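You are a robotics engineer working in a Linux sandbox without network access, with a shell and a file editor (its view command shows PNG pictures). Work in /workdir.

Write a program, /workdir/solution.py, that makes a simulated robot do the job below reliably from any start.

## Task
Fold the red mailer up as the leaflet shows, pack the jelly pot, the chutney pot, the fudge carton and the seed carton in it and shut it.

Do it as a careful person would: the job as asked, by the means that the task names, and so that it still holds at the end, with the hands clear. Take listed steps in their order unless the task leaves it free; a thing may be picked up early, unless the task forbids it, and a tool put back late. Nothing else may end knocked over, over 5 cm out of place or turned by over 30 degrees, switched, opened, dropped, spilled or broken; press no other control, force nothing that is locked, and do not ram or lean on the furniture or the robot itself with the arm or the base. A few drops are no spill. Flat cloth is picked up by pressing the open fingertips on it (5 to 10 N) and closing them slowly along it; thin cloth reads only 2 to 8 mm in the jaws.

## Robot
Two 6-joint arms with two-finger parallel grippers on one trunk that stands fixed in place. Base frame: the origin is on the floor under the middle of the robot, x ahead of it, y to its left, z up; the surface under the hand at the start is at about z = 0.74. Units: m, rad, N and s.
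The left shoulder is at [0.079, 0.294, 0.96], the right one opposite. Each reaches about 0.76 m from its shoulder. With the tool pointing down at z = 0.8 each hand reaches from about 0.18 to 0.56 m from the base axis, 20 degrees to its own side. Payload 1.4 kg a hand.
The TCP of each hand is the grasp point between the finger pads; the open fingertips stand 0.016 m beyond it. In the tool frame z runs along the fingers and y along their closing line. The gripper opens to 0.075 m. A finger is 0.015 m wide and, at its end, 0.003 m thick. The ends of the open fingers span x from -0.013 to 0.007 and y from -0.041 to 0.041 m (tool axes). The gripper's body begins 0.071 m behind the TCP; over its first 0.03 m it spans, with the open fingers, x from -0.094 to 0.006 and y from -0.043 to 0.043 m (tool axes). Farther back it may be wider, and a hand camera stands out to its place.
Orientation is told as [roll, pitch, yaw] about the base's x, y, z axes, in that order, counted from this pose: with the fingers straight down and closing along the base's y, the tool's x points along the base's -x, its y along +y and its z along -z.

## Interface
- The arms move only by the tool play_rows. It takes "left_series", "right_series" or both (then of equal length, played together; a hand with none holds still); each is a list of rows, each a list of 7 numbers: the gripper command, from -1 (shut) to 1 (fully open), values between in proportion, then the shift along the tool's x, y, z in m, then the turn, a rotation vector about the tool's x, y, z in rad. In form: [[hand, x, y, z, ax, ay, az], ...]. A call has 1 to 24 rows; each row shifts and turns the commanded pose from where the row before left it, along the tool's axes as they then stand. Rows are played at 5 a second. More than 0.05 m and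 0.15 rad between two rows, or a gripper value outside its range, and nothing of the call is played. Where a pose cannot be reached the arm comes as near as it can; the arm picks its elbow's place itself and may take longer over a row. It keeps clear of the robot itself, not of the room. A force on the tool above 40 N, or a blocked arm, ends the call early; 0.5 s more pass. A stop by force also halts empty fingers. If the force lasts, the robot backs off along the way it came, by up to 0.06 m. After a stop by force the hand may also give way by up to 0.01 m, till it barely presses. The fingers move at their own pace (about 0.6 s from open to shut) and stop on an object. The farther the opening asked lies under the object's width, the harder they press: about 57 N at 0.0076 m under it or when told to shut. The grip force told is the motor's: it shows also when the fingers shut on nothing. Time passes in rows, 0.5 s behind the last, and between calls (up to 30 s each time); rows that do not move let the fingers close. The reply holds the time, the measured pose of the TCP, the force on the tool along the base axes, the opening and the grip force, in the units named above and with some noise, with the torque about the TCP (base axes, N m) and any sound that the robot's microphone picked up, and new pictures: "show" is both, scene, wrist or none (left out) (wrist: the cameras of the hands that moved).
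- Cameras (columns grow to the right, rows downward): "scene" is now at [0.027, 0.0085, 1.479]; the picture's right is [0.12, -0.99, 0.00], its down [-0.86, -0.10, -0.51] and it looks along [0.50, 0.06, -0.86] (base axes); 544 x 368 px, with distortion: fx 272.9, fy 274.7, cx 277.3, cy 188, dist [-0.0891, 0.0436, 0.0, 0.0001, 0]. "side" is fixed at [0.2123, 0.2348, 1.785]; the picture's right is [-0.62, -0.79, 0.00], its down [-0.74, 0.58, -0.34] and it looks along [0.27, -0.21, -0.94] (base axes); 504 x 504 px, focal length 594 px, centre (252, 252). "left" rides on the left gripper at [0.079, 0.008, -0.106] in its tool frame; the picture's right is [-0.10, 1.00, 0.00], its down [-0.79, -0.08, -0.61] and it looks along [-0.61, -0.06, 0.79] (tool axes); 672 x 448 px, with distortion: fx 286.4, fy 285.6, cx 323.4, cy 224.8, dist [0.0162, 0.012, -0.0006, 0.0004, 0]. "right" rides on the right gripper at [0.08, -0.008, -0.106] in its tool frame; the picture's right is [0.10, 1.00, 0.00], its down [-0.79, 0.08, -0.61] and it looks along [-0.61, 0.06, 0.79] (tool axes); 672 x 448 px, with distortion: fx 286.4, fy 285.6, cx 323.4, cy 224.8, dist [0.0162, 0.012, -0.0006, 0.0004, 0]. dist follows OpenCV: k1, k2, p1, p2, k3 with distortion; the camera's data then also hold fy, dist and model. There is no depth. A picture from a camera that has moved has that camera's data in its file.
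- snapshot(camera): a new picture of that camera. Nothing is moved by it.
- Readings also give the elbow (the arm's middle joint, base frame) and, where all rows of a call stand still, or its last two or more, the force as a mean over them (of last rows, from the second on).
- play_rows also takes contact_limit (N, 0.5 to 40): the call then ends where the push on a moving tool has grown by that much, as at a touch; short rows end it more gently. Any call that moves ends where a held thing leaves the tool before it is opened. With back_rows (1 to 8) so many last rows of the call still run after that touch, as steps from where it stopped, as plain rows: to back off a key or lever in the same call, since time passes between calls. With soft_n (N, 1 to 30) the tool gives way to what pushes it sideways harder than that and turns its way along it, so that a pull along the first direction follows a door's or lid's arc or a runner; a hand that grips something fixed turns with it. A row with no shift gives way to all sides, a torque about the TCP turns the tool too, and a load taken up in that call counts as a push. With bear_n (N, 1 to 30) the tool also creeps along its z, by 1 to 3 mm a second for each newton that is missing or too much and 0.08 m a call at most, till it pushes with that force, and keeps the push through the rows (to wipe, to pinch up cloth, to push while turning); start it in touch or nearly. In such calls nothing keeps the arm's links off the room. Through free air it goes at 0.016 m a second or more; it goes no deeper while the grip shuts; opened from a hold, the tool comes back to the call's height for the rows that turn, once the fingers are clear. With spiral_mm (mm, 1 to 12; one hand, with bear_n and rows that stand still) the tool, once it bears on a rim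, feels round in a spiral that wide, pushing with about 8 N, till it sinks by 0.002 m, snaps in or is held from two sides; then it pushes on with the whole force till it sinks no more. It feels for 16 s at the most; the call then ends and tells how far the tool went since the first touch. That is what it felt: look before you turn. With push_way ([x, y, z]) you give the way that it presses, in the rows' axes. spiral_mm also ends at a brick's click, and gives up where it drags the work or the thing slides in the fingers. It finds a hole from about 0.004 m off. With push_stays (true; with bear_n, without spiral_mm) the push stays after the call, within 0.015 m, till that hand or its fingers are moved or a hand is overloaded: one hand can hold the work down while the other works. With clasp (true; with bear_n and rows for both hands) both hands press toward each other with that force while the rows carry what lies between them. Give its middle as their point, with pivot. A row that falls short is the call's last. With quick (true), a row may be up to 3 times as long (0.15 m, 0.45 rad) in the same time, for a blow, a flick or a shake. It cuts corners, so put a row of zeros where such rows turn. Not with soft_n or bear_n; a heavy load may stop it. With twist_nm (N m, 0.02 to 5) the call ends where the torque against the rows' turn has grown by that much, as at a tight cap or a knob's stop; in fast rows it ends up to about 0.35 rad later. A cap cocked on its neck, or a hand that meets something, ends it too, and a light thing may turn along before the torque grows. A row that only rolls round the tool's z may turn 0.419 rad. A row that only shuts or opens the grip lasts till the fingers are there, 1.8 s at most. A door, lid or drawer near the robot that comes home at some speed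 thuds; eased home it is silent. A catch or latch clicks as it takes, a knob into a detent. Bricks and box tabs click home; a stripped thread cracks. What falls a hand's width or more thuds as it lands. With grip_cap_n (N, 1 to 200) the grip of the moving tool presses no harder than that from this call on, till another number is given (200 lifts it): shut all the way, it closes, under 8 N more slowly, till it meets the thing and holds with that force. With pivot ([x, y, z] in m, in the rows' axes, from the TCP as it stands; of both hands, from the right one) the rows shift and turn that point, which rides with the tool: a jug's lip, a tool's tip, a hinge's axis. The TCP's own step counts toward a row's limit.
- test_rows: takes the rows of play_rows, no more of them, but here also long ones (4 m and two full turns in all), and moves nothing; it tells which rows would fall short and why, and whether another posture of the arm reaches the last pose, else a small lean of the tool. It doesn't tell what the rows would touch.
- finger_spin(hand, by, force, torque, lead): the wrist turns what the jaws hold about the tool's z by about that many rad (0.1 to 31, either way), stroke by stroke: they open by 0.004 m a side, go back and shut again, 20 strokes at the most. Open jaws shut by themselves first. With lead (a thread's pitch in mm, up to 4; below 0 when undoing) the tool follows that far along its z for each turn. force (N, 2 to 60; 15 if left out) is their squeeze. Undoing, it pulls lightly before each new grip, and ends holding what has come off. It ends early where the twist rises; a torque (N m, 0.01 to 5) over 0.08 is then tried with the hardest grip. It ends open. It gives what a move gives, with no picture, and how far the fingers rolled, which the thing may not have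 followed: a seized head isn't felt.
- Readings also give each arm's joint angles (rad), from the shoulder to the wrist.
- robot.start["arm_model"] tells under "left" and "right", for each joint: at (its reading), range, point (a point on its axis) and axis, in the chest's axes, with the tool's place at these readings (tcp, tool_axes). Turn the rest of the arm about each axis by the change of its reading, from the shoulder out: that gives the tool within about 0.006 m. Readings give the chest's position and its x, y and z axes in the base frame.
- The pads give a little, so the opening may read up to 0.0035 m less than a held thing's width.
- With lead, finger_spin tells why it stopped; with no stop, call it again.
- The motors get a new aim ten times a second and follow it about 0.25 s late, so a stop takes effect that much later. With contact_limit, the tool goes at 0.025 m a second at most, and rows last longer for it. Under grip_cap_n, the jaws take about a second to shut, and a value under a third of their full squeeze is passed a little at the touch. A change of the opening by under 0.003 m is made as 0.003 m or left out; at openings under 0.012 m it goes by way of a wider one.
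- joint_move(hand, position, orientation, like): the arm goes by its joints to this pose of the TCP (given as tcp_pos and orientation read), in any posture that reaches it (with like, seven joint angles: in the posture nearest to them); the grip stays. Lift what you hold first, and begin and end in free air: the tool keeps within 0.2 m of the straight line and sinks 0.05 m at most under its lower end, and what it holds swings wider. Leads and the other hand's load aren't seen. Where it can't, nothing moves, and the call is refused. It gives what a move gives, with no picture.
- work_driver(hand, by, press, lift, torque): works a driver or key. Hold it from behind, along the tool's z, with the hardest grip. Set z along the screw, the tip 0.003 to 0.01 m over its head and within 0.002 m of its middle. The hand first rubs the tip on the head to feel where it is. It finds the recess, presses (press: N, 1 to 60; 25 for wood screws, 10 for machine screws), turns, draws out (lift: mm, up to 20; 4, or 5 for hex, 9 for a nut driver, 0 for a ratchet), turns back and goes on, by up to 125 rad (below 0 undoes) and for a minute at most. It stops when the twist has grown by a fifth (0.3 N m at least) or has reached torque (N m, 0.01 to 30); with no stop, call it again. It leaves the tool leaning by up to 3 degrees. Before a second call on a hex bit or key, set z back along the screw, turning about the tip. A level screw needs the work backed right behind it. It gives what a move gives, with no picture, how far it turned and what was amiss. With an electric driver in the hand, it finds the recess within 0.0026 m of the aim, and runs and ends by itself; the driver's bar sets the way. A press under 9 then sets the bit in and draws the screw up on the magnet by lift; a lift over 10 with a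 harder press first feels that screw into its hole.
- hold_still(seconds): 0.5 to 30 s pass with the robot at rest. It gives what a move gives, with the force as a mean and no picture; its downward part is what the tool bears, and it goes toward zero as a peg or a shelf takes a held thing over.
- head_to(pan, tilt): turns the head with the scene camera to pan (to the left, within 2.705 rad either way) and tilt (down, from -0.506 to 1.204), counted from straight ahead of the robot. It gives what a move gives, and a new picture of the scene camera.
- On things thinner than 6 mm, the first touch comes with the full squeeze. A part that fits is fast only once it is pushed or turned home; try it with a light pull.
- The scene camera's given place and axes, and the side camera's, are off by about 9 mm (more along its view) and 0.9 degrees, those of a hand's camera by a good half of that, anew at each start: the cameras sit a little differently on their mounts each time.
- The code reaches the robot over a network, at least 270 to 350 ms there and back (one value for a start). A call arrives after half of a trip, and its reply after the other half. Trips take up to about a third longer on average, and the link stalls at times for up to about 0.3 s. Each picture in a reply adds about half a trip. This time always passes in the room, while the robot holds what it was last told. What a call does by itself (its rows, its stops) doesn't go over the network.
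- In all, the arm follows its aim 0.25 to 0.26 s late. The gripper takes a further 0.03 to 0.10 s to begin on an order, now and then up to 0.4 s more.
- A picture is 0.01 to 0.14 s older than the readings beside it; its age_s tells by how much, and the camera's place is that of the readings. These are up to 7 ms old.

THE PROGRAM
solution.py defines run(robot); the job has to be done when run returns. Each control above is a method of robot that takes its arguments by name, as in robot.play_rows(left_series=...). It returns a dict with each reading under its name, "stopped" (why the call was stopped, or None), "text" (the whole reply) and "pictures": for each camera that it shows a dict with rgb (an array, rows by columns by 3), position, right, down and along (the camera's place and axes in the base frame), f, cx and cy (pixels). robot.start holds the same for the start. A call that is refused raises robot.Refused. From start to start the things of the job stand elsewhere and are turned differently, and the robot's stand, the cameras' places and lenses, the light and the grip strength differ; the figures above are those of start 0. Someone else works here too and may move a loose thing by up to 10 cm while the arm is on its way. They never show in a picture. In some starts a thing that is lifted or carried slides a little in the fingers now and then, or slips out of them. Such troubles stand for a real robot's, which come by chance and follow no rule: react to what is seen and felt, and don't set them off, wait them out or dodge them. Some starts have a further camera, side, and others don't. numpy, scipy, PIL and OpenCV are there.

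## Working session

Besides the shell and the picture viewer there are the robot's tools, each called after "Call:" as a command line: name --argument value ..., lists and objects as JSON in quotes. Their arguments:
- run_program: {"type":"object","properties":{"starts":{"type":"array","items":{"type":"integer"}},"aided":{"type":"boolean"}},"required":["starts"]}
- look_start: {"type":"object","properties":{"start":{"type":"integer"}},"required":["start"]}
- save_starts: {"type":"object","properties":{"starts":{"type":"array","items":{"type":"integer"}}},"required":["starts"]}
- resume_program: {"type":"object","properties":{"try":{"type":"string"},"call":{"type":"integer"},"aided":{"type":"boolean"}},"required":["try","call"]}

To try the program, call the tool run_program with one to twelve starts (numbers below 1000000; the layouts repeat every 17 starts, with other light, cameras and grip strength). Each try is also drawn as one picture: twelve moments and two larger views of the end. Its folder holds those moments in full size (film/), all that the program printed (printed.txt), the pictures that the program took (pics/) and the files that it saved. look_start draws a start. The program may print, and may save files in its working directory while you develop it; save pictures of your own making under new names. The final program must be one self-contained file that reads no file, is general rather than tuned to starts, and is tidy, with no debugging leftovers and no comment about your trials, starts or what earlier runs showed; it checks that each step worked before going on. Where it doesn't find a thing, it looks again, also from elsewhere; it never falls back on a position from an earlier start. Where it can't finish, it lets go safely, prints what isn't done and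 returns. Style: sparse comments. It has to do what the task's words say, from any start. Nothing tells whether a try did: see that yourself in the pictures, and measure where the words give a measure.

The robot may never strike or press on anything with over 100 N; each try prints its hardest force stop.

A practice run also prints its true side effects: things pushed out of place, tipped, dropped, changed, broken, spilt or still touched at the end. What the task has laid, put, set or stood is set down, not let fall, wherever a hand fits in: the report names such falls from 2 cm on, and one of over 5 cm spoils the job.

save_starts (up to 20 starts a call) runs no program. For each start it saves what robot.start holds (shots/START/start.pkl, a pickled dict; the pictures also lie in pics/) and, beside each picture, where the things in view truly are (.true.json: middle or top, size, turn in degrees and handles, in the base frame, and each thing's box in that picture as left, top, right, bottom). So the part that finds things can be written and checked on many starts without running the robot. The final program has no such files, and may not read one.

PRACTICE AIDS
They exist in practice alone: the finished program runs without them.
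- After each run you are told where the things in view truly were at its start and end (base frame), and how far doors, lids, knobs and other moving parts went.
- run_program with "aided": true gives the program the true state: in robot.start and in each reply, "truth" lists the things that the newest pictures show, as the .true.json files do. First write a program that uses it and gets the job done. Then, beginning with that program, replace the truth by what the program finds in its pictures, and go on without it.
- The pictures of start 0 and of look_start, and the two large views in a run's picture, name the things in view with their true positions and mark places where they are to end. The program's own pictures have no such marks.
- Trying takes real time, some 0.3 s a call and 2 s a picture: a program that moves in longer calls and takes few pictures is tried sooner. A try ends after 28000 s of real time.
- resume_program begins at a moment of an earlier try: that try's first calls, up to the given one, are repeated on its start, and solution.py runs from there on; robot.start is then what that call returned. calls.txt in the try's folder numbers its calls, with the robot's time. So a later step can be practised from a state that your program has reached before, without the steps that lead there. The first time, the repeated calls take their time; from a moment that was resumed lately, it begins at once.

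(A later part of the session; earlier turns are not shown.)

```bash
cd /workdir && cat src/walls.py src/pack.py src/lid.py src/debug.py exp/y2.py
```

```text
def side_of(hand):
    """With the lid away from the robot: the sign of u on this hand's side, and that side's letter."""
    return (-1, 'L') if hand == 'left' else (1, 'R')


def slant(s, lean, forward):
    """Fingers that come from the mailer's side s and from its front, by these angles."""
    return -s * U * np.tan(np.radians(lean)) + V * np.tan(np.radians(forward)) - UP


class Walls(Folding):
    """Turns the ears in and rolls the side walls over them, with the lid away from the robot."""

    def pinch(self, hand, tip, along, camera, force=6, gap=.045):
        a, at = self.arms, self.pose(tip, along, camera)
        self.travel(hand, (*self.pose(tip + UP * .05, along, camera), gap))
        a.settle(hand)
        a.move(hand, at, step=.02)
        a.move(hand, *[(*at, g) for g in (.012, .012, 0, 0, 0)], self.finger(hand, tip, along, camera, -UP * force))
        say(self, 'pinch', [hand])  #D

    def unpinch(self, hand, gap=.04, by=.055):
        a = self.arms
        at = a.pose(hand)
        a.move(hand, at, *[(*at, gap)] * 3, a.raised(hand, by), step=.02)

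    def hold_front(self, hand):
        s, _ = side_of(hand)
        if self.packed:
            self.pinch(hand, vec(s * .048, -.0605, .04), slant(s, 45, 0), s * U, 7, .03)
        else:
            self.pinch(hand, vec(s * .055, -.0605, .027), slant(s, 33, 0), s * U)
        self.look(front=89)

    def turn(self):
        """Takes the mailer by its front wall and turns its lid away from the robot."""
        a, m, hand = self.arms, self.box, 'left' if cd(self.box.yaw) > 0 else 'right'
        s, _ = side_of(hand)
        tip, turn, way = vec(0, -.061, .027), (slant(s, 18, 0), s * U), []
        self.pinch(hand, tip, *turn, force=0)
        for f in np.linspace(0, 1, 9):
            self.box = m.moved(*(vec(.41, 0) - m.o[:2]) * f ** 3, f * wrap(-90 - m.yaw, 180))
            way.append(self.pose(tip + UP * .002, *turn))
        a.move(hand, *way, self.pose(tip, *turn), turn=.08)
        say(self, 'turned', [hand])  #D
        self.unpinch(hand)
        self.aside()
        self.look(front=86, back=78)

    def ear(self, hand, wall, camera, stages, seconds):
        a, (s, letter), t = self.arms, side_of(hand), 1 if wall == 'back' else -1
        name = wall[0] + 'ear' + letter
        stages = [(angle, slant(s, lean, forward), camera) for angle, lean, forward in stages if angle > self.box.ang[name] - 50]

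        def beside(stage, r, z):
            return self.at_flap(hand, name, (s * (.1 + r), t * (.059 + z)), *stage)

        self.travel(hand, beside(stages[0], .08, .05))
        a.move(hand, beside(stages[0], .075, .025), beside(stages[0], .035, .025))
        a.settle(hand)
        self.bend(hand, name, (s * .135, t * .084), 1.7, stages[1:], seconds)
        last = next(stage for stage in stages if stage[0] > stages[-1][0] / 2 - 22)
        a.move(hand, beside(last, .06, .035), beside(last, .085, .065), step=.02)
        self.look(**{name: .57 * stages[-1][0]})
        say(self, 'off', [hand])  #D

    def ears(self, hand):
        s, letter = side_of(hand)

        def back():
            if self.box.ang['bear' + letter] < 38:
                self.ear(hand, 'back', -V, ((-25, 48, 0), (5, 48, 0), (30, 48, 10), (60, 48, 25), (80, 48, 40), (95, 48, 45)), 2)
            else:
                self.ear(hand, 'back', s * U, ((20, 45, 35), (45, 40, 32), (70, 35, 28), (90, 30, 28), (112, 25, 28), (133, 20, 28), (152, 20, 28)), 5)

        def front():
            self.ear(hand, 'front', s * U, ((-25, 30, 15), (0, 30, 15), (22, 30, 12), (45, 30, 8), (68, 28, 5), (90, 25, 3), (112, 22, 0), (133, 20, 0), (152, 20, 0)), 5)

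        self.until(lambda: self.box.ang['bear' + letter] > 76, back, 'a back ear does not stay in', 4)
        self.until(lambda: self.box.ang['fear' + letter] > 76, front, 'a front ear does not stay in')

    def right_back_wall(self, hand):
        """Pushes the back wall upright from behind."""
        a, (s, _) = self.arms, side_of(hand)

        def at(u, v, z=.09):
            return self.finger(hand, vec(s * u, v, z), slant(s, 48, 0), -V)

        self.travel(hand, at(.1, .115))
        a.move(hand, at(.1, .035), step=.012)
        say(self, 'righted')  #D
        self.wait(1)
        a.move(hand, at(.1, .1), step=.008)
        self.look(back=84)

    def tipped(self, pose, out, angle):
        """A holding hand's pose with the mailer's side `out` raised by that angle."""
        m = self.box
        turn, pivot = rotv(m.R @ np.cross(out, UP) * np.radians(angle)), m.world(-out * .16)
        return pivot + turn @ (pose[0] - pivot) + UP * .004, turn @ pose[1]

    def inner_finger(self, hand, tip, tilt, gap, force=0 * U, forward=28):
        return self.pushing(hand, self.pad(side_of(hand)[0] * U, -V, tip, tilt, gap, forward, -1), tip, force)

    def raise_side(self, hand):
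        """Stands a side flap up. The holding hand tips the mailer a little, so that a finger gets under the flap."""
        a, holder, (s, letter) = self.arms, OTHER[hand], side_of(hand)
        out = s * U

        def low(u, z=.008):
            return self.inner_finger(hand, out * u + UP * z, 48, 0, forward=10)

        self.travel(hand, low(.25, .04))
        a.move(hand, low(.245))
        a.settle(hand)
        down, level = a.aim[holder], a.pose(holder)
        a.move(holder, level, *[self.tipped(level, out, 4.5)] * 2, step=.01)
        say(self, 'tipped')  #D
        a.move(hand, low(.205), step=.012)
        a.move(holder, level, down, step=.01)
        say(self, 'down')  #D
        self.look(**{'outer' + letter: 7})
        a.move(hand, *[self.inner_finger(hand, behind(out, .103, .1, x, .005), 48 - x / 20, x / 90 * .04,
                                         1.3 * (UP * cd(x) - out * sd(x)), 10 + x / 5) for x in range(15, 91, 15)], step=.012)
        self.look(**{'outer' + letter: 84, 'top' + letter: 8, 'inner' + letter: 7})
        say(self, 'upright', [hand])  #D

    def roll_side(self, hand):
        """Rolls the inner wall over with one finger and squeezes it against the outer wall."""
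        a, (s, letter) = self.arms, side_of(hand)
        out = s * U

        def rolled(bend, tilt, gap, push):
            tip = (out * (.103 - .0068 * sd(bend / 2) - .038 * sd(bend) + .003 * cd(bend))
                   + UP * (.0597 + .0068 * cd(bend / 2) + .038 * cd(bend) + .003 * sd(bend)))
            return self.inner_finger(hand, tip, tilt, gap, -push * (UP * sd(bend) + out * max(0, cd(bend))))

        def astride(z, tilt, gap, down=0):
            tip = out * .1045 + UP * z
            return self.pushing(hand, self.pad(out, -V, tip, tilt, gap, 28), tip, -UP * down)

        a.move(hand, *[rolled(*x) for x in ((22, 42, .055, 3), (45, 40, .06, 3), (68, 35, .06, 3), (90, 30, .058, 3),
                                            (112, 18, .049, 4), (135, 6, .04, 6))], step=.008)
        say(self, 'rolled', [hand])  #D
        a.move(hand, astride(.026, 0, .032, 7), *[astride(.017, 0, .028, 7)] * 2, step=.006)
        say(self, 'deep', [hand])  #D
        z = np.clip(self.box.local(a.point(hand))[2], .012, .025)
        for tilt, gap in ((0, .028), (4, .022), (9, .016), (9, .011), (4, 0), (0, 0)):
            a.move(hand, *[astride(z, tilt, gap)] * 2)
            say(self, f'{tilt} {gap}', [hand])  #D
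        tight = a.opening(hand) < .0115
        self.unpinch(hand, .03, .065)
        self.look(**{'outer' + letter: 90, 'top' + letter: 75, 'inner' + letter: 105})
        return tight

    def seat(self, hand):
        """Presses the tabs home with the back of a finger on the wall's top."""
        s, _ = side_of(hand)
        self.hold(hand, vec(s * .083, 0, .0625), slant(s, 55, 0), -V, force=19)
        self.wait(1)
        say(self, 'seated', [hand])  #D
        self.release(hand, .03)

    def side_wall(self, hand):
        if self.box.ang['back'] < 82:
            self.right_back_wall(hand)
        self.raise_side(hand)
        self.roll_side(hand)
        self.seat(hand)
        self.look()
        say(self, 'side', [hand])  #D

    def hold_side(self, hand):
        self.pinch(hand, vec(side_of(hand)[0] * .0995, -.01, .032), slant(0, 0, 28), -V, force=8)
        self.look()


class Packing(Walls):
    def lean_lid(self, hand):
        """Leans the lid back, out of the hands' way."""
        a, (s, _) = self.arms, side_of(hand)

        def at(angle, r=.09):
            return self.finger(hand, vec(s * .04, .0575 + r * sd(angle), .06 + r * cd(angle)), slant(s, 20, 62), -V)

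        self.travel(hand, at(-40, .11))
        a.move(hand, *[at(x) for x in (-20, 0, 20, 42)], step=.02)
        self.wait(2)
        say(self, 'leant', [hand])  #D
        a.move(hand, at(20), at(-10), at(-40, .11), step=.025)
        self.look(lid=-15)

    def pack(self, name):
        slot, tilt = SLOTS_IN_TRAY[name]
        self.find_goods(name)
        ways = self.grips(name, (tilt, tilt + 5, tilt - 5))
        if not ways:
            if not self.park(name):
                raise Trouble(f'the {name} cannot be gripped where it is')
            return
        hand, heading, tilt, size = ways[0]
        if self.take(name, hand, heading, tilt, size):
            if self.carry(name, hand, tilt, size, self.box.world((*slot, CARD)), self.box.yaw + 90, .075):
                self.packed.append(name)
                self.look()
        self.aside(hand)

    def pack_all(self):
        self.lean_lid('right')
        self.aside()
        self.look()
        for name in SLOTS_IN_TRAY:
            self.until(lambda: name in self.packed, lambda: self.pack(name), f'the {name} is not packed', 5)


def coming(s, azimuth, tilt):
    """Fingers and camera of a hand that comes from the mailer's side s (azimuth 0) or from its front (90)."""
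    out = s * U * cd(azimuth) - V * sd(azimuth)
    return leaning(out, tilt), out


class Closing(Packing):
    def tuck_grip(self, hand, lid=0, tuck=0, out=0., down=0):
        s, _ = side_of(hand)
        along = vec(-s * sd(38), -cd(38), 0)
        tip, R = self.on_panel('tuck', vec(s * .028, .256, CARD / 2) - along * out, lid=lid, tuck=tuck)
        return self.pushing(hand, self.pose(tip, R @ along, s * U), tip, vec(0, sd(lid) * .8, -1) * down)

    def hold_tuck(self, hand):
        """Takes the lid by its tuck flap and holds it upright."""
        a, lid, tuck = self.arms, self.box.ang['lid'], self.box.ang['tuck']
        self.travel(hand, (*self.tuck_grip(hand, lid, tuck, .06), .05))
        a.settle(hand)
        at = self.tuck_grip(hand, lid, tuck)
        a.move(hand, at, *[(*at, gap) for gap in (.012, .012, 0, 0, 0)], self.tuck_grip(hand, down=5), step=.02)
        self.look(lid=0, tuck=0)
        say(self, 'tuck held', [hand])  #D

    def let_tuck_go(self, hand, tuck=0):
        a = self.arms
        at = a.pose(hand)
        a.move(hand, at, *[(*at, .04)] * 3, self.tuck_grip(hand, 0, tuck, .07), step=.02)

    def wing(self, hand):
        a, (s, letter) = self.arms, side_of(hand)
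        name = 'wing' + letter
        stages = [(angle, *coming(s, azimuth, 50)) for angle, azimuth in
                  ((-30, -14), (0, -14), (25, -9), (50, 4), (75, 20), (100, 37), (125, 52), (152, 66)) if angle > self.box.ang[name] - 55]

        def beside(stage, r):
            return self.at_flap(hand, name, (s * (.092 + r), .183), *stage)

        self.travel(hand, beside(stages[0], .08))
        a.move(hand, beside(stages[0], .037))
        a.settle(hand)
        self.bend(hand, name, (s * .129, .183), 3.2, stages[1:], 5)
        a.move(hand, beside((55, *coming(s, 8, 50)), .05), beside((50, *coming(s, 5, 50)), .1), step=.02)
        self.look(**{name: 92})
        say(self, 'off', [hand])  #D

    def turn_tuck(self, hand):
        """Turns the held tuck flap over; the lid leans back to add to what the wrist can turn."""
        a = self.arms
        for lid, tuck in ((0, 30), (-8, 65), (-22, 97), (-35, 112), (-45, 124)):
            a.move(hand, self.tuck_grip(hand, lid, tuck, down=2))
            say(self, f'turn {lid} {tuck}', [hand])  #D
        self.wait(6)
        a.move(hand, *[self.tuck_grip(hand, lid, tuck, down=1) for lid, tuck in ((-30, 105), (-10, 84), (3, 74))])
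        say(self, 'back', [hand])  #D
        self.let_tuck_go(hand, 72)
        self.look(lid=0, tuck=68)
        say(self, 'let go', [hand])  #D

    def fork(self, hand, lid, tuck, inward=0., closing=0., wider=0., up=0., r=.035):
        """The open hand with its front fingertip on the tuck flap and its rear one on the lid."""
        s, pitch = side_of(hand)[0], .55 * max(lid, 0)
        tip = self.on_panel('tuck', (s * .02, .232 + r, -.001), tuck=tuck, lid=lid)[0] + UP * up
        gap = (r * sd(tuck) + .003) / cd(lid - pitch) + wider
        pose = self.pose(tip + rx(pitch) @ V * gap / 2, rx(pitch) @ slant(s, 35, 0), s * U)
        return self.pushing(hand, (*pose, gap), tip, rx(lid) @ (-inward * UP - closing * V))

    def on_lid(self, hand, z, force=0., u=.05):
        s, _ = side_of(hand)
        return self.finger(hand, vec(s * u, -.02, z), *coming(s, 15, 45), -UP * force)

    def shut(self, hand):
        a, other, lid, tuck = self.arms, OTHER[hand], self.box.ang['lid'], self.box.ang['tuck']
        self.travel(other, self.on_lid(other, .13, u=.17))
        self.travel(hand, self.fork(hand, lid, tuck, up=.04, r=.04, wider=.016))
        a.move(hand, self.fork(hand, lid, tuck, up=.012, r=.04, wider=.016))
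        a.settle(hand)
        a.move(hand, self.fork(hand, lid, tuck, r=.04, wider=.016), step=.01)
        for x in ((0, 85, 2.5, 0, .016), (0, 100, 4.5, 0, .016), (0, 112, 6.5, 0, .016), (0, 112, 6.5), (15, 112, 5, 1), (32, 112, 4, 1.5),
                  (48, 112, 3, 2), (60, 112, 2.5, 2), (70, 110, 2, 2.2), (78, 103, 2, 2.5)):
            a.move(hand, *[self.fork(hand, *x)] * 2, step=.01)
            say(self, f'fork {x}', [hand])  #D
        a.move(other, self.on_lid(other, .115), self.on_lid(other, .08, 3), step=.015)
        say(self, 'over')  #D
        p, R = a.pose(hand)
        a.move(hand, (p - R[:, 2] * .01, R), (p - R[:, 2] * .08, R), step=.012)
        say(self, 'out')  #D
        for z, f in ((.07, 4), (.061, 5), (.061, 10)):
            a.move(other, *[self.on_lid(other, z, f)] * 2, step=.01)
            say(self, f'press {f}', [other])  #D
        self.wait(4)
        a.move(other, self.on_lid(other, .065), self.on_lid(other, .13), step=.015)
        self.look(lid=90, tuck=90)
        say(self, 'off', [other])  #D


import time, pickle, os, traceback
np.set_printoptions(precision=3, suppress=True, linewidth=200)
STD = ('t:', 'left_', 'right_', 'chest', 'head', 'left joints', 'right joints', 'stops so far')
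TRUE_NAME = {'front': 'front wall', 'back': 'back wall', 'lid': 'lid', 'tuck': 'tuck flap'}
for _n, _s in (('R', 'right'), ('L', 'left')):
    for _a, _b in (('fear', 'front ear'), ('bear', 'back ear'), ('outer', 'outer wall'), ('top', 'wall top'), ('inner', 'inner wall'), ('wing', 'lid wing')):
        TRUE_NAME[_a + _n] = _s + ' ' + _b
_print, LOG = print, []


def print(*a, show=False):
    """Details go to log.txt; only headlines to the reply."""
    with open('log.txt', 'a') as f: _print(*a, file=f)
    if show: _print(*a)


def _plain(v):
    if isinstance(v, (Mailer, Table)): return (type(v).__name__, v.__dict__)
    return v


class Spy:
    """Wraps the robot: logs replies and keeps the truth."""
    def __init__(s, robot):
        s._r = robot; s.start = robot.start; s.Refused = robot.Refused; s.T = {}; s.n = 0; s.t = 0; s.job = None; s.told = {}; s.gauge = (np.eye(3), np.zeros(3), 0); s.base = 0
        s.note(robot.start, 'start')
    def note(s, r, name):
        for t in r.get('truth') or []: s.T[t['name']] = t
        s.t = r.get('t', s.t)
        r = dict(r); r['text'] = r.get('text', '')[:400] if r.get('stopped') else ''; r.pop('arm_model', None)
        with open('log.pkl', 'ab') as f: pickle.dump(dict(n=s.n, call=name, r=r), f)
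        if s.job: s.keep()
    def keep(s, **more):
        a = s.job.arms; keep = {k: _plain(v) for k, v in s.job.__dict__.items() if k not in ('robot', 'arms')}
        with open('state.pkl', 'ab') as f: pickle.dump(dict(t=s.t, n=s.n, arms=(a.aim, a.sent, a.lead, a.gap), T=s.T, job=keep, off=OFF, gauge=s.gauge, **more), f)
    def __getattr__(s, name):
        f = getattr(s._r, name)
        def g(**kw):
            r = f(**kw); s.n += 1; s.note(r, name)
            if name in ('play_rows', 'hold_still'):
                extra = [l[:150] for l in r['text'].split('\n') if l and not l.startswith(STD)]
                if extra: print(f'  >>#{s.n}', extra)
            return r
        return g
    def ang(s):
        return {k: s.T['red mailer ' + v]['now'] for k, v in TRUE_NAME.items() if 'red mailer ' + v in s.T}
    def true(s, p): return s.gauge[0] @ np.asarray(p, float) + s.gauge[1]
    def mailer(s):
        t = s.T['red mailer']; yaw = t['yaw'] + s.gauge[2]; tilt = t['tilt'] if t['tilt'] > 6 else 0
        o = s.true(vec(*t['centre'][:2], TABLE)) - rz(yaw) @ V * .059 * (1 - cd(tilt))
        return Mailer(o, yaw, {**s.ang(), 'base': tilt})
    def set_gauge(s, m):
        if 'red mailer' in s.T:
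            t = s.T['red mailer']; d = wrap(m.yaw - t['yaw'], 180); s.gauge = (rz(d), m.o - rz(d) @ vec(*t['centre'][:2], TABLE), d)
    def angles(s):
        new = {k: a for k, a in s.ang().items() if abs(a - s.told.get(k, 0)) > 1.4}; s.told.update(new)
        return ' '.join(f"{k}={a:.0f}" for k, a in new.items())


def say(job, tag='', hands=SIDE, at=TIP, show=False):
    s, a, m = job.robot, job.arms, job.box
    o = f'#{s.n} {tag} '
    for h in hands:
        o += f"{h[0]}{np.round(m.local(a.point(h, at)) * 1e3).astype(int)} F{np.round(m.R.T @ a.push(h), 1)} g{a.opening(h) * 1e3:.0f} "
    if 'red mailer' in s.T:
        t = s.T['red mailer']
        o += f"| M{np.round(m.local(s.true(t['centre'])) * 1e3).astype(int)} y{wrap(t['yaw'] + s.gauge[2] - m.yaw, 180):.0f} t{t['tilt']} | {s.angles()}"
    print(o, show=show)


def begin(cls, robot, run=None):
    """With run: takes up the state that that try had at the resumed moment."""
    j = cls(Spy(robot)); j.robot.job = j
    if run:
        ds = []
        with open(f'/workdir/runs/{run}/state.pkl', 'rb') as f:
            while f.peek(1): ds.append(pickle.load(f))
        d = [d for d in ds if 'mark' in d and abs(d['t'] - robot.start['t']) < .06][-1]
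        j.arms.aim, j.arms.sent, j.arms.lead, j.arms.gap = d['arms']; j.robot.T = {**d['T'], **j.robot.T}; j.robot.gauge = d['gauge']; j.robot.n = d['n']; j.resumed = d['mark']
        for c in OFF: OFF[c][:] = d['off'][c]
        for k, v in d['job'].items():
            if isinstance(v, tuple) and v and isinstance(v[0], str) and v[0] in ('Mailer', 'Table'):
                o = object.__new__(globals()[v[0]]); o.__dict__.update(v[1]); v = o
            if k != 'resumed': setattr(j, k, v)
        j.robot.angles()
    return j


def stages(j, steps, upto=None):
    """Runs (name, function) steps, from the resumed one on; marks a moment to resume at before each."""
    names = [n for n, _ in steps]; t0 = time.time(); heads = []
    try:
        for name, f in steps[names.index(j.resumed) if getattr(j, 'resumed', None) else 0:]:
            j.wait(.5); j.robot.keep(mark=name); heads.append(f'{name}@{j.robot.n}'); print('==', heads[-1])
            f()
            if name == upto: break
    except Exception as e:
        print(traceback.format_exc()); heads.append(f'FAILED #{j.robot.n} {e!r}')
    print(' '.join(heads), f'| t {j.robot.t:.0f} real {time.time() - t0:.0f}', ' '.join(f'{k}={a:.0f}' for k, a in j.robot.ang().items() if abs(a) > 2), show=True)


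class Truthful:
    def look(s, **free):
        s.views()
        s.robot.keep(look=free, truth=_plain(s.robot.mailer()))
        s.box = s.robot.mailer()


class T(Truthful, Closing): pass
RESUME, UPTO = '060_start9', None
def run(robot):
    j = begin(T, robot, RESUME); L, R = 'left', 'right'
    def cal(): j.calibrate(); j.robot.set_gauge(j.box)
    def seq(*fs): return lambda: [f(*a) for f, *a in fs]
    def wings(h): j.until(lambda: j.box.ang['wing' + side_of(h)[1]] > 85, lambda: j.wing(h), 'wing')
    stages(j, [('cal', cal), ('room', j.make_room), ('drag', j.drag), ('ends', j.end_walls), ('turn', j.turn),
               ('earsR', seq((j.hold_front, L), (j.ears, R), (j.unpinch, L))), ('earsL', seq((j.aside, L), (j.hold_front, R), (j.ears, L))),
               ('sideL', seq((j.side_wall, L), (j.unpinch, R), (j.aside, R))), ('sideR', seq((j.hold_side, L), (j.side_wall, R), (j.unpinch, L))),
               ('pack', j.pack_all), ('wingR', seq((j.hold_tuck, L), (wings, R), (j.let_tuck_go, L), (j.aside, L), (j.look,))),
               ('wingL', seq((j.hold_tuck, R), (wings, L))), ('tuck', seq((j.hold_front, L), (j.turn_tuck, R), (j.unpinch, L), (j.look,))),
               ('shut', seq((j.shut, R), (j.aside,), (j.look,))), ('end', lambda: 0)], UPTO)
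```

```bash
cd /workdir && cat lg; ls runs/061_start9; cat runs/061_start9/log.txt | cut -c1-170 | head -150
```

```text
#!/bin/bash
# lg run from to : compact log
sed -n "/== $2/,/== ${3:-zzzz}/p" runs/$1/log.txt | cut -c1-210 | sed 's/  */ /g; s/\[ /[/g; s/\. / /g; s/\.\]/]/g; s/ y-\?0 t0//; s/M\[-\?[01] -\?[01] [012]\] |//'
calls.txt
film
film.png
log.pkl
log.txt
pics
printed.txt
solution.py
state.pkl
== ends@112
#117 hold r[  0 -25   2] F[  0.4  -0.5 -15.2] g0 | M[1 0 1] y-0 t0 | 
#126 push l[  1 247  10] F[-0.  -7.  -1.5] g71 | M[0 0 1] y0 t0 | 
#127 up l[  7 181  86] F[-0.1  0.1  0.8] g70 | M[0 0 1] y0 t0 | 
#132 prised l[  0 238 115] F[-0.   0.5 -0. ] g70 | M[0 0 1] y0 t0 | 
#138 push l[ -1 247   9] F[ 0.2 -7.  -1.2] g71 | M[0 0 1] y0 t0 | 
#139 up l[ -2 216  97] F[ 0.4 -5.7 -1.4] g70 | M[0 0 1] y0 t0 | back=13 lid=22 tuck=5
#144 prised l[ -1 241 115] F[-0.1 -0.  -0.4] g70 | M[0 0 1] y0 t0 | back=-0 lid=6 tuck=1
#148 under l[  7 233  32] F[-0.6 -3.1 -2.5] g70 | M[0 0 1] y0 t0 | lid=8
#150 raised l[  0  36 208] F[-0.  -1.7 -1.3] g70 | M[0 0 1] y0 t0 | back=72 lid=21 tuck=3
#155 out l[ -1 217 208] F[-0.2  0.6  0.1] g70 | M[0 0 1] y0 t0 | back=35 lid=9
#159 tipped l[  1 202  46] F[ 0.3 -0.2 -0.6] g0 r[ -21 -148   14] F[ 0.4 -0.9  0.5] g0 | M[-1 11 37] y0 t35 | 
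#169 hold l[-22   6   2] F[  0.1  -1.3 -19. ] g0 | M[2 0 1] y0 t0 | front=32 back=32 tuck=1
#174 front 35 [-22. -98.  23.] r[ -21 -100   16] F[-0.4 -0.9  3.1] g0 | M[0 0 1] y0 t0 | front=30
#175 front 52 [-22. -90.  33.] r[-21 -88  31] F[-0.5  0.6  5.4] g0 | M[0 0 1] y0 t0 | front=48
#176 front 69 [-22. -79.  41.] r[-21 -78  43] F[-0.8  1.8  5.3] g0 | M[0 0 1] y0 t0 | front=68 lid=8
#177 front 86 [-22. -67.  45.] r[-22 -66  48] F[-0.6  3.1  2.8] g0 | M[0 0 1] y0 t0 | front=84
#178 front 103 [-22. -54.  45.] r[-25 -54  48] F[0.  3.8 0.4] g0 | M[0 0 1] y0 t0 | front=99
#179 front 120 [-22. -41.  42.] r[-24 -41  44] F[ 0.1  2.8 -0.9] g0 | M[0 0 1] y0 t0 | front=116
#180 front 138 [-22. -30.  35.] r[-25 -30  36] F[ 0.9  3.5 -3.5] g0 | M[0 0 1] y0 t0 | front=133
#181 front 138 [-22. -30.  35.] r[-24 -29  35] F[ 1.3  3.4 -3.7] g0 | M[0 0 1] y0 t0 | front=135
#188 front l[-24   5  93] F[ 0.7 -1.3 -2.9] g0 r[ -19 -131   59] F[-0.4 -1.3  0.8] g0 | M[0 0 1] y0 t0 | front=79
#198 hold r[-2  6  1] F[  0.1   0.8 -17.6] g0 | M[-1  0  1] y0 t0 | back=33
#202 back 45 [  0. 126.  62.] l[ 14 127  71] F[-0.9 -4.  -3.1] g0 | M[0 0 1] y0 t0 | back=44 lid=12
#203 back 62 [  0. 106.  79.] l[ -7 103  78] F[-0.  -2.8 -0.6] g0 | M[0 0 1] y0 t0 | back=57
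#204 back 78 [ 0. 83. 88.] l[-6 86 82] F[ 1.5 -5.4 -1. ] g0 | M[0 0 1] y0 t0 | back=69
#205 back 92 [ 0. 61. 92.] l[ 1 62 89] F[ 0.6 -4.5 -1.1] g0 | M[0 0 1] y0 t0 | back=85
#206 back 104 [ 0. 42. 90.] l[ 2 42 92] F[ 0.2 -4.5 -2.5] g0 | M[0 0 1] y0 t0 | back=97
#207 back 104 [ 0. 42. 90.] l[ 0 42 92] F[ 0.4 -5.  -2.9] g0 | M[0 0 1] y0 t0 | 
#215 block l[ -2 131  60] F[ 1.7 -4.  -1.4] g0 r[-23 -69   7] F[ 0.1  2.4 -1.4] g0 | M[0 0 1] y0 t0 | back=50 lid=9
#216 back 55 [ 0. 96. 46.] l[ 0 98 47] F[ 1.  -2.9 -0.9] g0 | M[ 0 -1  1] y-1 t0 | 
#217 back 72 [ 0. 82. 55.] l[-1 80 57] F[ 0.9 -3.6 -0.7] g0 | M[ 0 -7  3] y-1 t2 | back=61
#218 back 89 [ 0. 65. 59.] l[ 0 61 62] F[ 0.8 -4.1 -1. ] g0 | M[ 1 -8  3] y-2 t1 | back=79
#219 back 106 [ 0. 48. 59.] l[ 0 46 60] F[ 0.4 -3.6 -2.9] g0 | M[ 1 -9  1] y-2 t0 | back=96
#220 back 123 [ 0. 32. 53.] l[ 0 30 56] F[ 0.4 -2.8 -4.6] g0 | M[ 1 -9  1] y-2 t0 | back=112
#221 back 139 [ 0. 19. 43.] l[ 0 13 45] F[ 0.4 -1.2 -5.4] g0 | M[ 1 -9  1] y-2 t0 | back=132
#222 back 139 [ 0. 19. 43.] l[ 0 13 45] F[ 0.5 -0.8 -6.1] g0 | M[ 1 -9  1] y-2 t0 | 
#228 back l[ -1 143  82] F[ 1.3 -2.6 -1. ] g0 r[ -15 -116   40] F[ 0.7  4.2 -2.7] g0 | M[0 0 1] y0 t0 | back=77
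== turn@229
#235 pinch l[  0 -61  29] F[ 0.7 -0.7 -3.3] g2 | M[ 0 -1  2] y0 t0 | front=90 back=74
#237 turned l[  0 -53  30] F[ 1.2 -0.2 -4.3] g2 | M[-4  9  3] y2 t1 | front=87 back=71 fearR=29
== earsR@243
#248 pinch l[-57 -60  27] F[ 0.3 -0.1 -5.8] g2 | M[ 0 -3  2] y0 t0 | front=90 fearR=11
#254 bearR 5 [135.  69.  24.] r[133  70  28] F[ 0.7 -0.8  0.5] g0 | M[0 0 2] y0 t0 | bearR=9
#255 bearR 30 [133.  55.  29.] r[130  57  32] F[-0.  -1.3  0.5] g0 | M[ 1 -1  3] y0 t1 | bearR=24
#256 bearR 60 [122.  41.  34.] r[124  44  35] F[-1.3 -1.2  0.3] g0 | M[ 1 -1  3] y-1 t1 | back=82 bearR=49
#257 bearR 80 [111.  36.  36.] r[112  34  36] F[-1.7 -0.2  0.4] g0 | M[ 1 -1  2] y-1 t0 | bearR=81
#258 bearR 95 [102.  34.  37.] r[100  31  36] F[-0.6 -0.1  1.3] g0 | M[ 1 -1  1] y-1 t0 | back=75 bearR=100
#259 bearR 95 [102.  34.  37.] r[100  31  36] F[-0.  -0.1  1.7] g0 | M[ 1 -1  1] y-1 t0 | 
#265 off r[174  50  80] F[0.5 0.1 0.8] g0 | M[0 0 1] y0 t0 | bearR=56
#270 bearR 45 [128.  45.  31.] r[131  41  27] F[-0.4  0.7 -1.1] g0 | M[0 0 1] y0 t0 | bearR=67
#271 bearR 70 [117.  35.  34.] r[117  31  30] F[-0.9  1.6 -1.8] g0 | M[0 0 1] y0 t0 | bearR=83
#272 bearR 90 [105.  32.  35.] r[101  30  37] F[-0.8  1.3 -1.2] g0 | M[0 0 1] y0 t0 | back=69 bearR=100
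#273 bearR 112 [92. 32. 35.] r[89 37 42] F[-0.7  1.3 -1.3] g0 | M[0 0 1] y0 t0 | back=67 bearR=116
#274 bearR 133 [80. 38. 33.] r[81 39 34] F[-0.7  0.9 -0.3] g0 | M[0 0 1] y0 t0 | bearR=130
#275 bearR 152 [71. 45. 31.] r[74 45 31] F[ 0.  -0.5  1.8] g0 | M[0 0 1] y0 t0 | bearR=143
#276 bearR 152 [71. 45. 31.] r[71 46 31] F[-0.2  0.1  0.9] g0 | M[0 0 1] y0 t0 | bearR=146
#282 off r[134  -1  84] F[-0.5  1.1 -1.3] g0 | M[0 0 1] y0 t0 | bearR=86
#286 fearR 0 [135. -64.  27.] r[134 -66  26] F[ 1.2 -0.9  2.1] g0 | M[-1  0  1] y0 t0 | 
#287 fearR 22 [134. -51.  27.] r[133 -50  27] F[0.6 0.3 1.2] g0 | M[-1  0  1] y1 t0 | fearR=21
#288 fearR 45 [128. -38.  27.] r[127 -41  27] F[-0.1  1.1  1.1] g0 | M[-1  1  1] y1 t0 | fearR=44
#289 fearR 68 [118. -28.  27.] r[116 -33  27] F[0.  0.6 2.6] g0 | M[-2  1  1] y1 t0 | fearR=82
#290 fearR 90 [105. -24.  27.] r[107 -27  26] F[-0.9  0.7  0.8] g0 | M[-2  1  1] y1 t0 | fearR=107
#291 fearR 112 [ 92. -25.  27.] r[ 90 -23  29] F[-0.5 -0.1  1.1] g0 | M[-2  1  1] y1 t0 | fearR=129
#292 fearR 133 [ 80. -30.  27.] r[ 78 -29  27] F[-0.1 -0.5  0.7] g0 | M[-2  1  1] y1 t0 | fearR=148
#293 fearR 152 [ 71. -38.  27.] r[ 72 -40  24] F[ 0.5 -0.9  2.2] g0 | M[-2  1  1] y1 t0 | fearR=166
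#294 fearR 152 [ 71. -38.  27.] r[ 72 -40  24] F[ 0.5 -0.8  2.4] g0 | M[-2  1  1] y1 t0 | 
#300 off r[137  11  67] F[ 1.  -0.5  2.8] g0 | M[0 0 1] y0 t0 | fearR=98
== earsL@302
#308 pinch r[ 55 -61  26] F[-0.2 -0.  -5.4] g2 | M[0 0 1] y0 t0 | 
#314 bearL 5 [-135.   71.   24.] l[-134   70   25] F[-0.7 -0.7  0.7] g0 | M[ 0 -1  2] y0 t0 | bearL=10
#315 bearL 30 [-133.   57.   30.] l[-134   58   30] F[ 0.9 -1.6 -0.3] g0 | M[ 0 -1  3] y0 t2 | bearL=20
#316 bearL 60 [-122.   43.   35.] l[-121   44   33] F[ 0.9 -0.9  0.6] g0 | M[ 0 -1  2] y0 t1 | bearL=55
#317 bearL 80 [-111.   38.   38.] l[-110   38   38] F[ 0.4 -0.6  1.8] g0 | M[ 0 -1  1] y0 t0 | bearL=81
#318 bearL 95 [-102.   36.   38.] l[-102   36   40] F[ 0.7 -0.4  0.7] g0 | M[ 0 -1  1] y0 t0 | bearL=96
#319 bearL 95 [-102.   36.   38.] l[-102   36   40] F[ 1.1 -0.1  0. ] g0 | M[ 0 -1  1] y0 t0 | 
#325 off l[-175   51   77] F[-0.5  0.   0.5] g0 | M[0 0 1] y0 t0 | bearL=54
#329 bearL 45 [-128.   49.   33.] l[-129   49   34] F[ 0.6  0.9 -0.6] g0 | M[0 0 1] y0 t0 | bearL=64
#330 bearL 70 [-117.   40.   37.] l[-114   39   38] F[ 0.5  0.3 -0.7] g0 | M[0 0 1] y0 t0 | bearL=83
#331 bearL 90 [-105.   37.   38.] l[-101   37   41] F[ 0.9  0.8 -1.4] g0 | M[0 0 1] y0 t0 | bearL=101
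#332 bearL 112 [-92.  37.  38.] l[-91  37  38] F[ 1.2  1.4 -1.3] g0 | M[0 0 1] y0 t0 | back=70 bearL=116
#333 bearL 133 [-80.  42.  36.] l[-80  42  37] F[ 0.6  1.2 -1.2] g0 | M[0 0 1] y0 t0 | back=68 bearL=134
#334 bearL 152 [-71.  50.  33.] l[-73  51  32] F[ 0.8  2.6 -2.5] g0 | M[0 0 1] y0 t0 | bearL=150
#335 bearL 152 [-71.  50.  33.] l[-72  50  33] F[ 0.9  2.8 -2.8] g0 | M[0 0 1] y0 t0 | 
#341 off l[-135    9   90] F[ 0.8  2.  -2. ] g0 | M[0 0 1] y0 t0 | bearL=89
#345 fearL 0 [-135.  -64.   26.] l[-134  -63   28] F[-0.2  0.1 -0.1] g0 | M[0 0 1] y0 t0 | fearL=2
#346 fearL 22 [-134.  -51.   27.] l[-132  -51   29] F[ 0.9  2.3 -1.8] g0 | M[0 0 1] y0 t0 | fearL=20
#347 fearL 45 [-128.  -38.   27.] l[-127  -41   29] F[ 0.7  2.1 -1.7] g0 | M[0 2 1] y-1 t0 | fearL=43
#348 fearL 68 [-118.  -29.   27.] l[-115  -28   28] F[ 1.2  1.8 -2.5] g0 | M[0 2 1] y-1 t0 | fearL=82
#349 fearL 90 [-105.  -24.   27.] l[-107  -24   27] F[ 1.2  0.8 -1.7] g0 | M[0 2 1] y-1 t0 | fearL=103
#350 fearL 112 [-92. -25.  27.] l[-92 -22  27] F[ 1.3  0.2 -2.7] g0 | M[0 2 1] y-1 t0 | fearL=126
#351 fearL 133 [-80. -30.  27.] l[-80 -32  26] F[ 0.9 -0.3 -1.7] g0 | M[0 2 1] y-1 t0 | fearL=150
#352 fearL 152 [-71. -38.  27.] l[-73 -40  25] F[ 1.  -0.4 -2.8] g0 | M[0 2 1] y-1 t0 | fearL=164
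#353 fearL 152 [-71. -38.  27.] l[-73 -40  25] F[ 0.9 -0.4 -2.2] g0 | M[0 2 1] y-1 t0 | 
#359 off l[-135   14   68] F[-0.1  0.2 -1.1] g0 | M[0 0 1] y0 t0 | fearL=97
== sideL@360
#362 righted l[-102   52   98] F[ 1.7 -2.  -2.1] g0 r[ 56 -61  26] F[-0.  -0.1 -5. ] g2 | M[-1 -3  2] y2 t0 | back=70 lid=7 wingL=3
#372 tipped l[-244    0    6] F[-0.9 -0.7  0.4] g0 r[ 58 -59  39] F[ 0.  -0.3  1.8] g2 | M[ 1  1 12] y0 t5 | front=85 back=76 tuck=-0 outerR=3
#374 down l[-207   -3    5] F[-0.5 -0.6  1.4] g0 r[ 57 -60  26] F[-0.5  0.1 -6. ] g2 | M[3 1 1] y-1 t0 | front=90 outerR=1 outerL=7 topL=4 innerL=3
#381 upright l[-122   -5   86] F[-1.4 -1.5  2.3] g40 | M[0 0 1] y0 t0 | outerL=86 topL=6 innerL=5
#382 rolled l[-85  -2  36] F[-0.1  0.6 -5.4] g40 | M[0 0 1] y0 t0 | bearL=94 outerL=91 topL=40 innerL=92
#383 deep l[-89  -3  34] F[  1.7   4.3 -15.9] g30 | M[0 0 1] y0 t0 | bearL=90 topL=36 innerL=109
#384 0 0.028 l[-89  -2  34] F[ 0.4  1.7 -3.6] g30 | M[0 0 1] y0 t0 | fearL=96
#385 4 0.022 l[-91  -2  35] F[ 1.5  2.9 -7.1] g24 | M[1 1 1] y0 t0 | fearL=94 topL=38 innerL=113
#386 9 0.016 l[-93  -2  36] F[ 1.8  2.5 -6.1] g20 | M[1 1 1] y0 t0 | fearL=93 topL=42 innerL=115
#387 9 0.011 l[-95  -2  35] F[ 1.9  2.3 -6.1] g15 | M[1 1 1] y-1 t0 | fearL=91 topL=46 innerL=119
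#388 4 0 l[-99  -1  35] F[ 0.4  1.1 -3.7] g10 | M[1 1 1] y-1 t0 | fearL=90 topL=51 innerL=124
#389 0 0 l[-100    0   34] F[ 0.7  1.7 -5.3] g8 | M[1 1 1] y-1 t0 | topL=55
#398 hold l[-88  -2  57] F[  1.2   0.3 -17.7] g0 | M[0 1 1] y0 t0 | bearL=82 outerL=32 topL=33 innerL=88 wingL=1
#399 seated l[-88  -2  57] F[  1.3   0.3 -17.7] g0 | M[0 1 1] y0 t0 | 
#403 side l[-86  -5  87] F[-0.7  0.2 -0.3] g0 | M[0 0 1] y0 t0 | outerL=40 topL=29 innerL=72
== sideR@407
Traceback (most recent call last):
  File "solution.py", line 1783, in stages
    f()
    ~^^
  File "solution.py", line 1802, in <lambda>
    def seq(*fs): return lambda: [f(*a) for f, *a in fs]
                                  ~^^^^
  File "solution.py", line 1552, in hold_side
    self.pinch(hand, vec(side_of(hand)[0] * .0995, -.01, .032), slant(0, 0, 28), -V, force=8)
    ~~~~~~~~~~^^^^^^^^^^^^^^^^^^^^^^^^^^^^^^^^^^^^^^^^^^^^^^^^^^^^^^^^^^^^^^^^^^^^^^^^^^^^^^^
  File "solution.py", line 1394, in pinch
    self.travel(hand, (*self.pose(tip + UP * .05, along, camera), gap))
    ~~~~~~~~~~~^^^^^^^^^^^^^^^^^^^^^^^^^^^^^^^^^^^^^^^^^^^^^^^^^^^^^^^^
  File "solution.py", line 906, in travel
    raise Trouble(f'the {hand} hand finds no free way')
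<run_path>.Trouble: the left hand finds no free way

ends@112 turn@229 earsR@243 earsL@302 sideL@360 sideR@407 FAILED #407 Trouble('the left hand finds no free way') | t 711 real 817 front=80 back=67 lid=8 fearR=98 bearR=86
```

```bash
cd /workdir && cat tmp/tr.py tmp/st.py tmp/looks.py dev.py
```

```text
__name__='x'
exec(open('/workdir/tmp/looks.py').read())
def fresh(l):
    return {AB[t['name'][11:]] for e in l.es for t in e['r'].get('truth') or [] if 'now' in t}
def evaluate(run,only=None,verbose=True):
    last=None
    for l in looks(run):
        if only and l.n not in only: continue
        V_=views(l); prior=l.prior
        if last: prior=Mailer(prior.o+last[0].o-last[1].o,prior.yaw+last[0].yaw-last[1].yaw,{k:a+last[0].ang[k]-last[1].ang[k] for k,a in prior.ang.items()})
        t=time.time(); m=track(prior,V_,l.free); t=time.time()-t; T=l.truth; fr=fresh(l)|{'base'}
        d=T.local(m.o)*1e3; bad={k:m.ang[k]-T.ang[k] for k in NAMES if abs(m.ang[k]-T.ang[k])>(2.5 if k in fr else 12)}
        print(l.n,f'{len(V_)}v {t:.1f}s d[{d[0]:.0f} {d[1]:.0f}] y{wrap(m.yaw-T.yaw,180):.1f} hit {m.hits.sum()/m.tried.sum():.2f}',' '.join(f'{k}:{a:.0f}' for k,a in l.free.items()),'|',' '.join(f"{k}={T.ang[k]:.0f}{'' if k in fr else '?'}{e:+.0f}" for k,e in bad.items()))
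        last=None if only else (m,T)
    return m,V_
if len(sys.argv)>1:
    only=[int(a) for a in sys.argv[2:]]
    m,V_=evaluate(sys.argv[1],only)
    if only: tile([draw(v,m,2 if v.name=='scene' else 1)[100:548,200:872] if v.name=='scene' else draw(v,m) for v in V_],2)
import os
os.environ['SRC']='kin model track scene motion plan job goods drag fold walls pack lid'
exec(open('/workdir/dev.py').read())
def say(*a,**k): pass
def unplain(v):
    if isinstance(v, tuple) and v and isinstance(v[0], str) and v[0] in ('Mailer', 'Table'):
        o = object.__new__(globals()[v[0]]); o.__dict__.update(v[1]); return o
    return v
_logs={}
def job_at(run,n,cls=None):
    if run not in _logs: _logs[run]=load(run)
    e=[e for e in _logs[run] if e['n']==n][-1]; d=e['state']
    for c in OFF: OFF[c][:]=d['off'][c]
    j=(cls or LAST)(types.SimpleNamespace(start=e['r']))
    j.arms.aim,j.arms.sent,j.arms.lead,j.arms.gap=d['arms']
    for k,v in d['job'].items(): setattr(j,k,unplain(v))
    j.T=d['T']
    return j
LAST=[globals()[n] for n in ('Folding','Walls','Packing','Closing') if n in globals()][-1]
exec(open('/workdir/tmp/st.py').read())
def looks(run):
    """Each recorded look: n, expectation, prior box, truth, views."""
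    L=_logs.setdefault(run,load(run)); out=[]
    for d in unpickle(f'/workdir/runs/{run}/state.pkl'):
        if 'look' in d:
            for c in OFF: OFF[c][:]=d['off'][c]
            es=[]
            for e in reversed([e for e in L if e['n']<=d['n']]):
                if e['call']!='snapshot': break
                es.append(e)
                if 'scene' in e['r']['pictures']: break
            out.append(types.SimpleNamespace(n=d['n'],free=d['look'],prior=unplain(d['job']['box']),truth=unplain(d['truth']),es=es[::-1],off=d['off'],job=d['job']))
    return out
def views(l):
    for c in OFF: OFF[c][:]=l.off[c]
    return [v for e in l.es for v in views_of(e)]
if __name__=='__main__':
    LL=looks(sys.argv[1]); print([(l.n,l.free) for l in LL]); ims=[]
    for l in LL:
        if str(l.n) in sys.argv[2:]:
            V_=views(l)
            for v in V_:
                im=draw(v,l.truth,2 if v.name=='scene' else 1)
                if v.name=='scene':
                    c=(v.project(l.truth.o[None]+UP*.04)[0]*2).astype(int); im=cv2.resize(im[max(0,c[1]-130):c[1]+110,c[0]-180:c[0]+180],(540,360))
                else: im=cv2.resize(im,(540,360),interpolation=cv2.INTER_AREA)
                ims.append(im)
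            ims+=[np.zeros((360,540,3),np.uint8)]*(3-len(V_))
    if ims: tile(ims,3)
import pickle, sys, time, types, os
for _f in os.environ.get('SRC','kin model track scene motion plan').split():
    exec(open(f'/workdir/src/{_f}.py').read())
np.set_printoptions(precision=2,suppress=True,linewidth=200)
def unpickle(f):
    out=[]
    with open(f,'rb') as f:
        while f.peek(1): out.append(pickle.load(f))
    return out
def load(run):
    out=unpickle(f'/workdir/runs/{run}/log.pkl'); now={}
    st={d['n']:d for d in unpickle(f'/workdir/runs/{run}/state.pkl')} if os.path.exists(f'/workdir/runs/{run}/state.pkl') else {}
    for e in out:
        now={**now,**e['r']}
        for k in ('pictures','truth','heard'): now[k]=e['r'].get(k)
        e['r']=now; e['state']=st.get(e['n'])
    return out
def arms_of(e):
    a=Arms(types.SimpleNamespace(start=e['r']))
    if e.get('state'): a.lead=e['state']['arms'][2]
    return a
def views_of(e):
    a=arms_of(e); out=[View(c,p,a) for c,p in (e['r'].get('pictures') or {}).items()]
    for v in out: v.n=e['n']
    return out
AB={'front wall':'front','back wall':'back','lid':'lid','tuck flap':'tuck'}
for a,n in(('right','R'),('left','L')):
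    AB.update({f'{a} front ear':'fear'+n,f'{a} back ear':'bear'+n,f'{a} outer wall':'outer'+n,f'{a} wall top':'top'+n,f'{a} inner wall':'inner'+n,f'{a} lid wing':'wing'+n})
def truth(T,old=None):
    ang=dict(old.ang) if old else {}; m=old
    for t in T or []:
        if t['name']=='red mailer': m=Mailer(vec(*t['centre'][:2],.74),t['yaw'])
        elif 'now' in t: ang[AB[t['name'][11:]]]=t['now']
    return Mailer(m.o,m.yaw,ang)
def reset():
    for o in OFF.values(): o[:]=0
def draw(v,m,sc=1):
    im=cv2.resize(v.rgb,None,fx=sc,fy=sc,interpolation=cv2.INTER_CUBIC)
    F=frames(m.ang); eye=m.local(v.p)
    for c in cv2.findContours(v.blind.astype(np.uint8),cv2.RETR_LIST,cv2.CHAIN_APPROX_NONE)[0]: cv2.polylines(im,[(c*sc).astype(np.int32)],True,(0,120,255),1)
    for p in visible_edges(v,m,ALL)[2]:
        if np.abs(p).max()<2000: cv2.circle(im,tuple(((p+.5)*sc).astype(int)),1,(255,255,0),-1)
    if getattr(v,'edges',None) and 'miss' in v.edges:
        for p,r in zip(v.edges['px'],v.edges['miss']): cv2.circle(im,tuple(((p+.5)*sc).astype(int)),1,(0,255,0) if abs(r)<1.5 else (255,0,255),-1)
    return im
def tile(ims,cols,out='/workdir/tmp/a.png'):
    h=max(i.shape[0] for i in ims);w=max(i.shape[1] for i in ims)
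    W=np.zeros((h*((len(ims)+cols-1)//cols),w*cols,3),np.uint8)
    for k,i in enumerate(ims): W[k//cols*h:k//cols*h+i.shape[0],k%cols*w:k%cols*w+i.shape[1]]=i
    cv2.imwrite(out,W[...,::-1])
```

```bash
cd /workdir && python3 tmp/tr.py 061_start9; python3 tmp/tr.py 060_start14; python3 tmp/tr.py 060_start2
```

```text
120 3v 0.1s d[-2 -1] y0.0 hit 0.52  | 
132 3v 0.3s d[-1 -1] y0.0 hit 0.64 back:3 lid:2 | back=0-5 lid=-1+4
144 3v 0.3s d[-1 -1] y0.1 hit 0.59 back:3 lid:2 | back=-0-3
155 3v 0.4s d[-1 -1] y0.2 hit 0.56 back:33 lid:10 | 
164 3v 0.4s d[-1 -1] y-0.2 hit 0.58 base:15 | back=33+3
172 3v 0.5s d[-2 0] y0.5 hit 0.49 base:0 front:30 | front=32-5
188 3v 0.3s d[-0 -2] y0.5 hit 0.61 front:81 | 
193 3v 0.3s d[-1 -0] y-0.1 hit 0.68 base:0 | 
201 3v 0.3s d[0 -1] y-0.1 hit 0.51 base:0 | front=79-3
213 3v 0.3s d[-1 -2] y0.1 hit 0.56 back:50 | front=79-3
228 3v 0.4s d[-0 -1] y-0.1 hit 0.72 back:83 lid:8 | 
242 1v 0.2s d[0 -2] y-0.3 hit 0.90 front:86 back:78 | front=81?-14 fearR=12?-12
250 2v 0.2s d[-0 1] y-1.1 hit 0.69 front:89 | lid=8+4 fearR=11-11
265 3v 0.3s d[1 1] y0.4 hit 0.74 bearR:54 | fearR=11-11
282 3v 0.2s d[-0 2] y0.6 hit 0.65 bearR:87 | fearR=11-11 bearR=86+9
300 3v 0.3s d[1 1] y0.1 hit 0.69 fearR:87 | bearR=86+7
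310 2v 0.2s d[1 -1] y0.2 hit 0.80 front:89 | bearR=86+7
325 3v 0.3s d[-0 1] y-0.1 hit 0.65 bearL:54 | bearL=54+4
341 3v 0.2s d[1 0] y0.2 hit 0.73 bearL:87 | bearL=89+5
359 3v 0.3s d[2 -0] y0.4 hit 0.76 fearL:87 | bearL=89+3
367 3v 0.3s d[2 -0] y0.1 hit 0.65 back:84 | bearL=89+4
377 3v 0.2s d[-1 2] y0.2 hit 0.63 outerL:7 | front=90+3 back=75+3 topL=4-4 innerL=3-3
381 3v 0.3s d[1 -0] y-0.5 hit 0.65 outerL:84 topL:8 innerL:7 | topL=6-5 innerL=5+3
393 3v 0.4s d[1 -0] y-0.4 hit 0.53 outerL:90 topL:75 innerL:105 | fearL=90+9 outerL=52+45 topL=29+53 innerL=72+10
403 3v 0.1s d[-2 -1] y-0.8 hit 0.28  | fearL=90+9 bearL=81+7 outerL=40+54 topL=29+54 innerL=72+10
135 3v 0.1s d[-1 -1] y-0.3 hit 0.61  | 
146 3v 0.3s d[-1 0] y-0.4 hit 0.64 back:3 lid:2 | 
156 3v 0.4s d[-1 0] y-0.3 hit 0.62 back:33 lid:10 | 
165 3v 0.4s d[-1 -1] y-0.6 hit 0.57 base:15 | back=34+3
174 3v 0.4s d[-1 2] y0.2 hit 0.55 base:0 front:22 | front=25-5 lid=8-3
189 3v 0.3s d[-2 -1] y-0.4 hit 0.62 front:81 | front=25+4
198 3v 0.4s d[-1 -1] y-0.4 hit 0.55 base:15 | back=32+4 lid=8-3
206 3v 0.4s d[-1 1] y0.1 hit 0.56 base:0 front:25 | front=25-10 back=32+3 lid=8-3
221 3v 0.3s d[-1 0] y-0.3 hit 0.60 front:81 | 
230 3v 0.4s d[-1 -1] y-0.3 hit 0.61 base:15 | back=31+5 lid=7-3
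239 3v 0.4s d[-1 1] y0.8 hit 0.55 base:0 front:25 | front=26-4 back=31+3 lid=8-4
254 3v 0.3s d[-1 -1] y0.4 hit 0.63 front:81 | front=26+4
140 3v 0.1s d[0 -2] y0.4 hit 0.50  | 
150 3v 0.3s d[-0 4] y0.3 hit 0.65 back:3 lid:2 | lid=6-3
161 3v 0.4s d[-0 -1] y0.4 hit 0.65 back:33 lid:10 | 
170 3v 0.4s d[1 -3] y0.6 hit 0.56 base:15 | 
179 3v 0.4s d[-0 3] y0.0 hit 0.51 base:0 front:22 | lid=7-3
194 3v 0.3s d[1 -2] y0.4 hit 0.62 front:81 | front=26+8
203 3v 0.4s d[0 -1] y0.5 hit 0.54 base:15 | 
212 3v 0.4s d[0 1] y-0.2 hit 0.52 base:0 front:26 | 
227 3v 0.3s d[1 -3] y0.1 hit 0.59 front:81 | front=27+8
236 3v 0.4s d[0 -3] y0.3 hit 0.54 base:15 | 
245 3v 0.4s d[0 2] y-0.5 hit 0.52 base:0 front:27 | 
260 3v 0.3s d[1 -2] y-0.2 hit 0.56 front:81 | front=27+13
```

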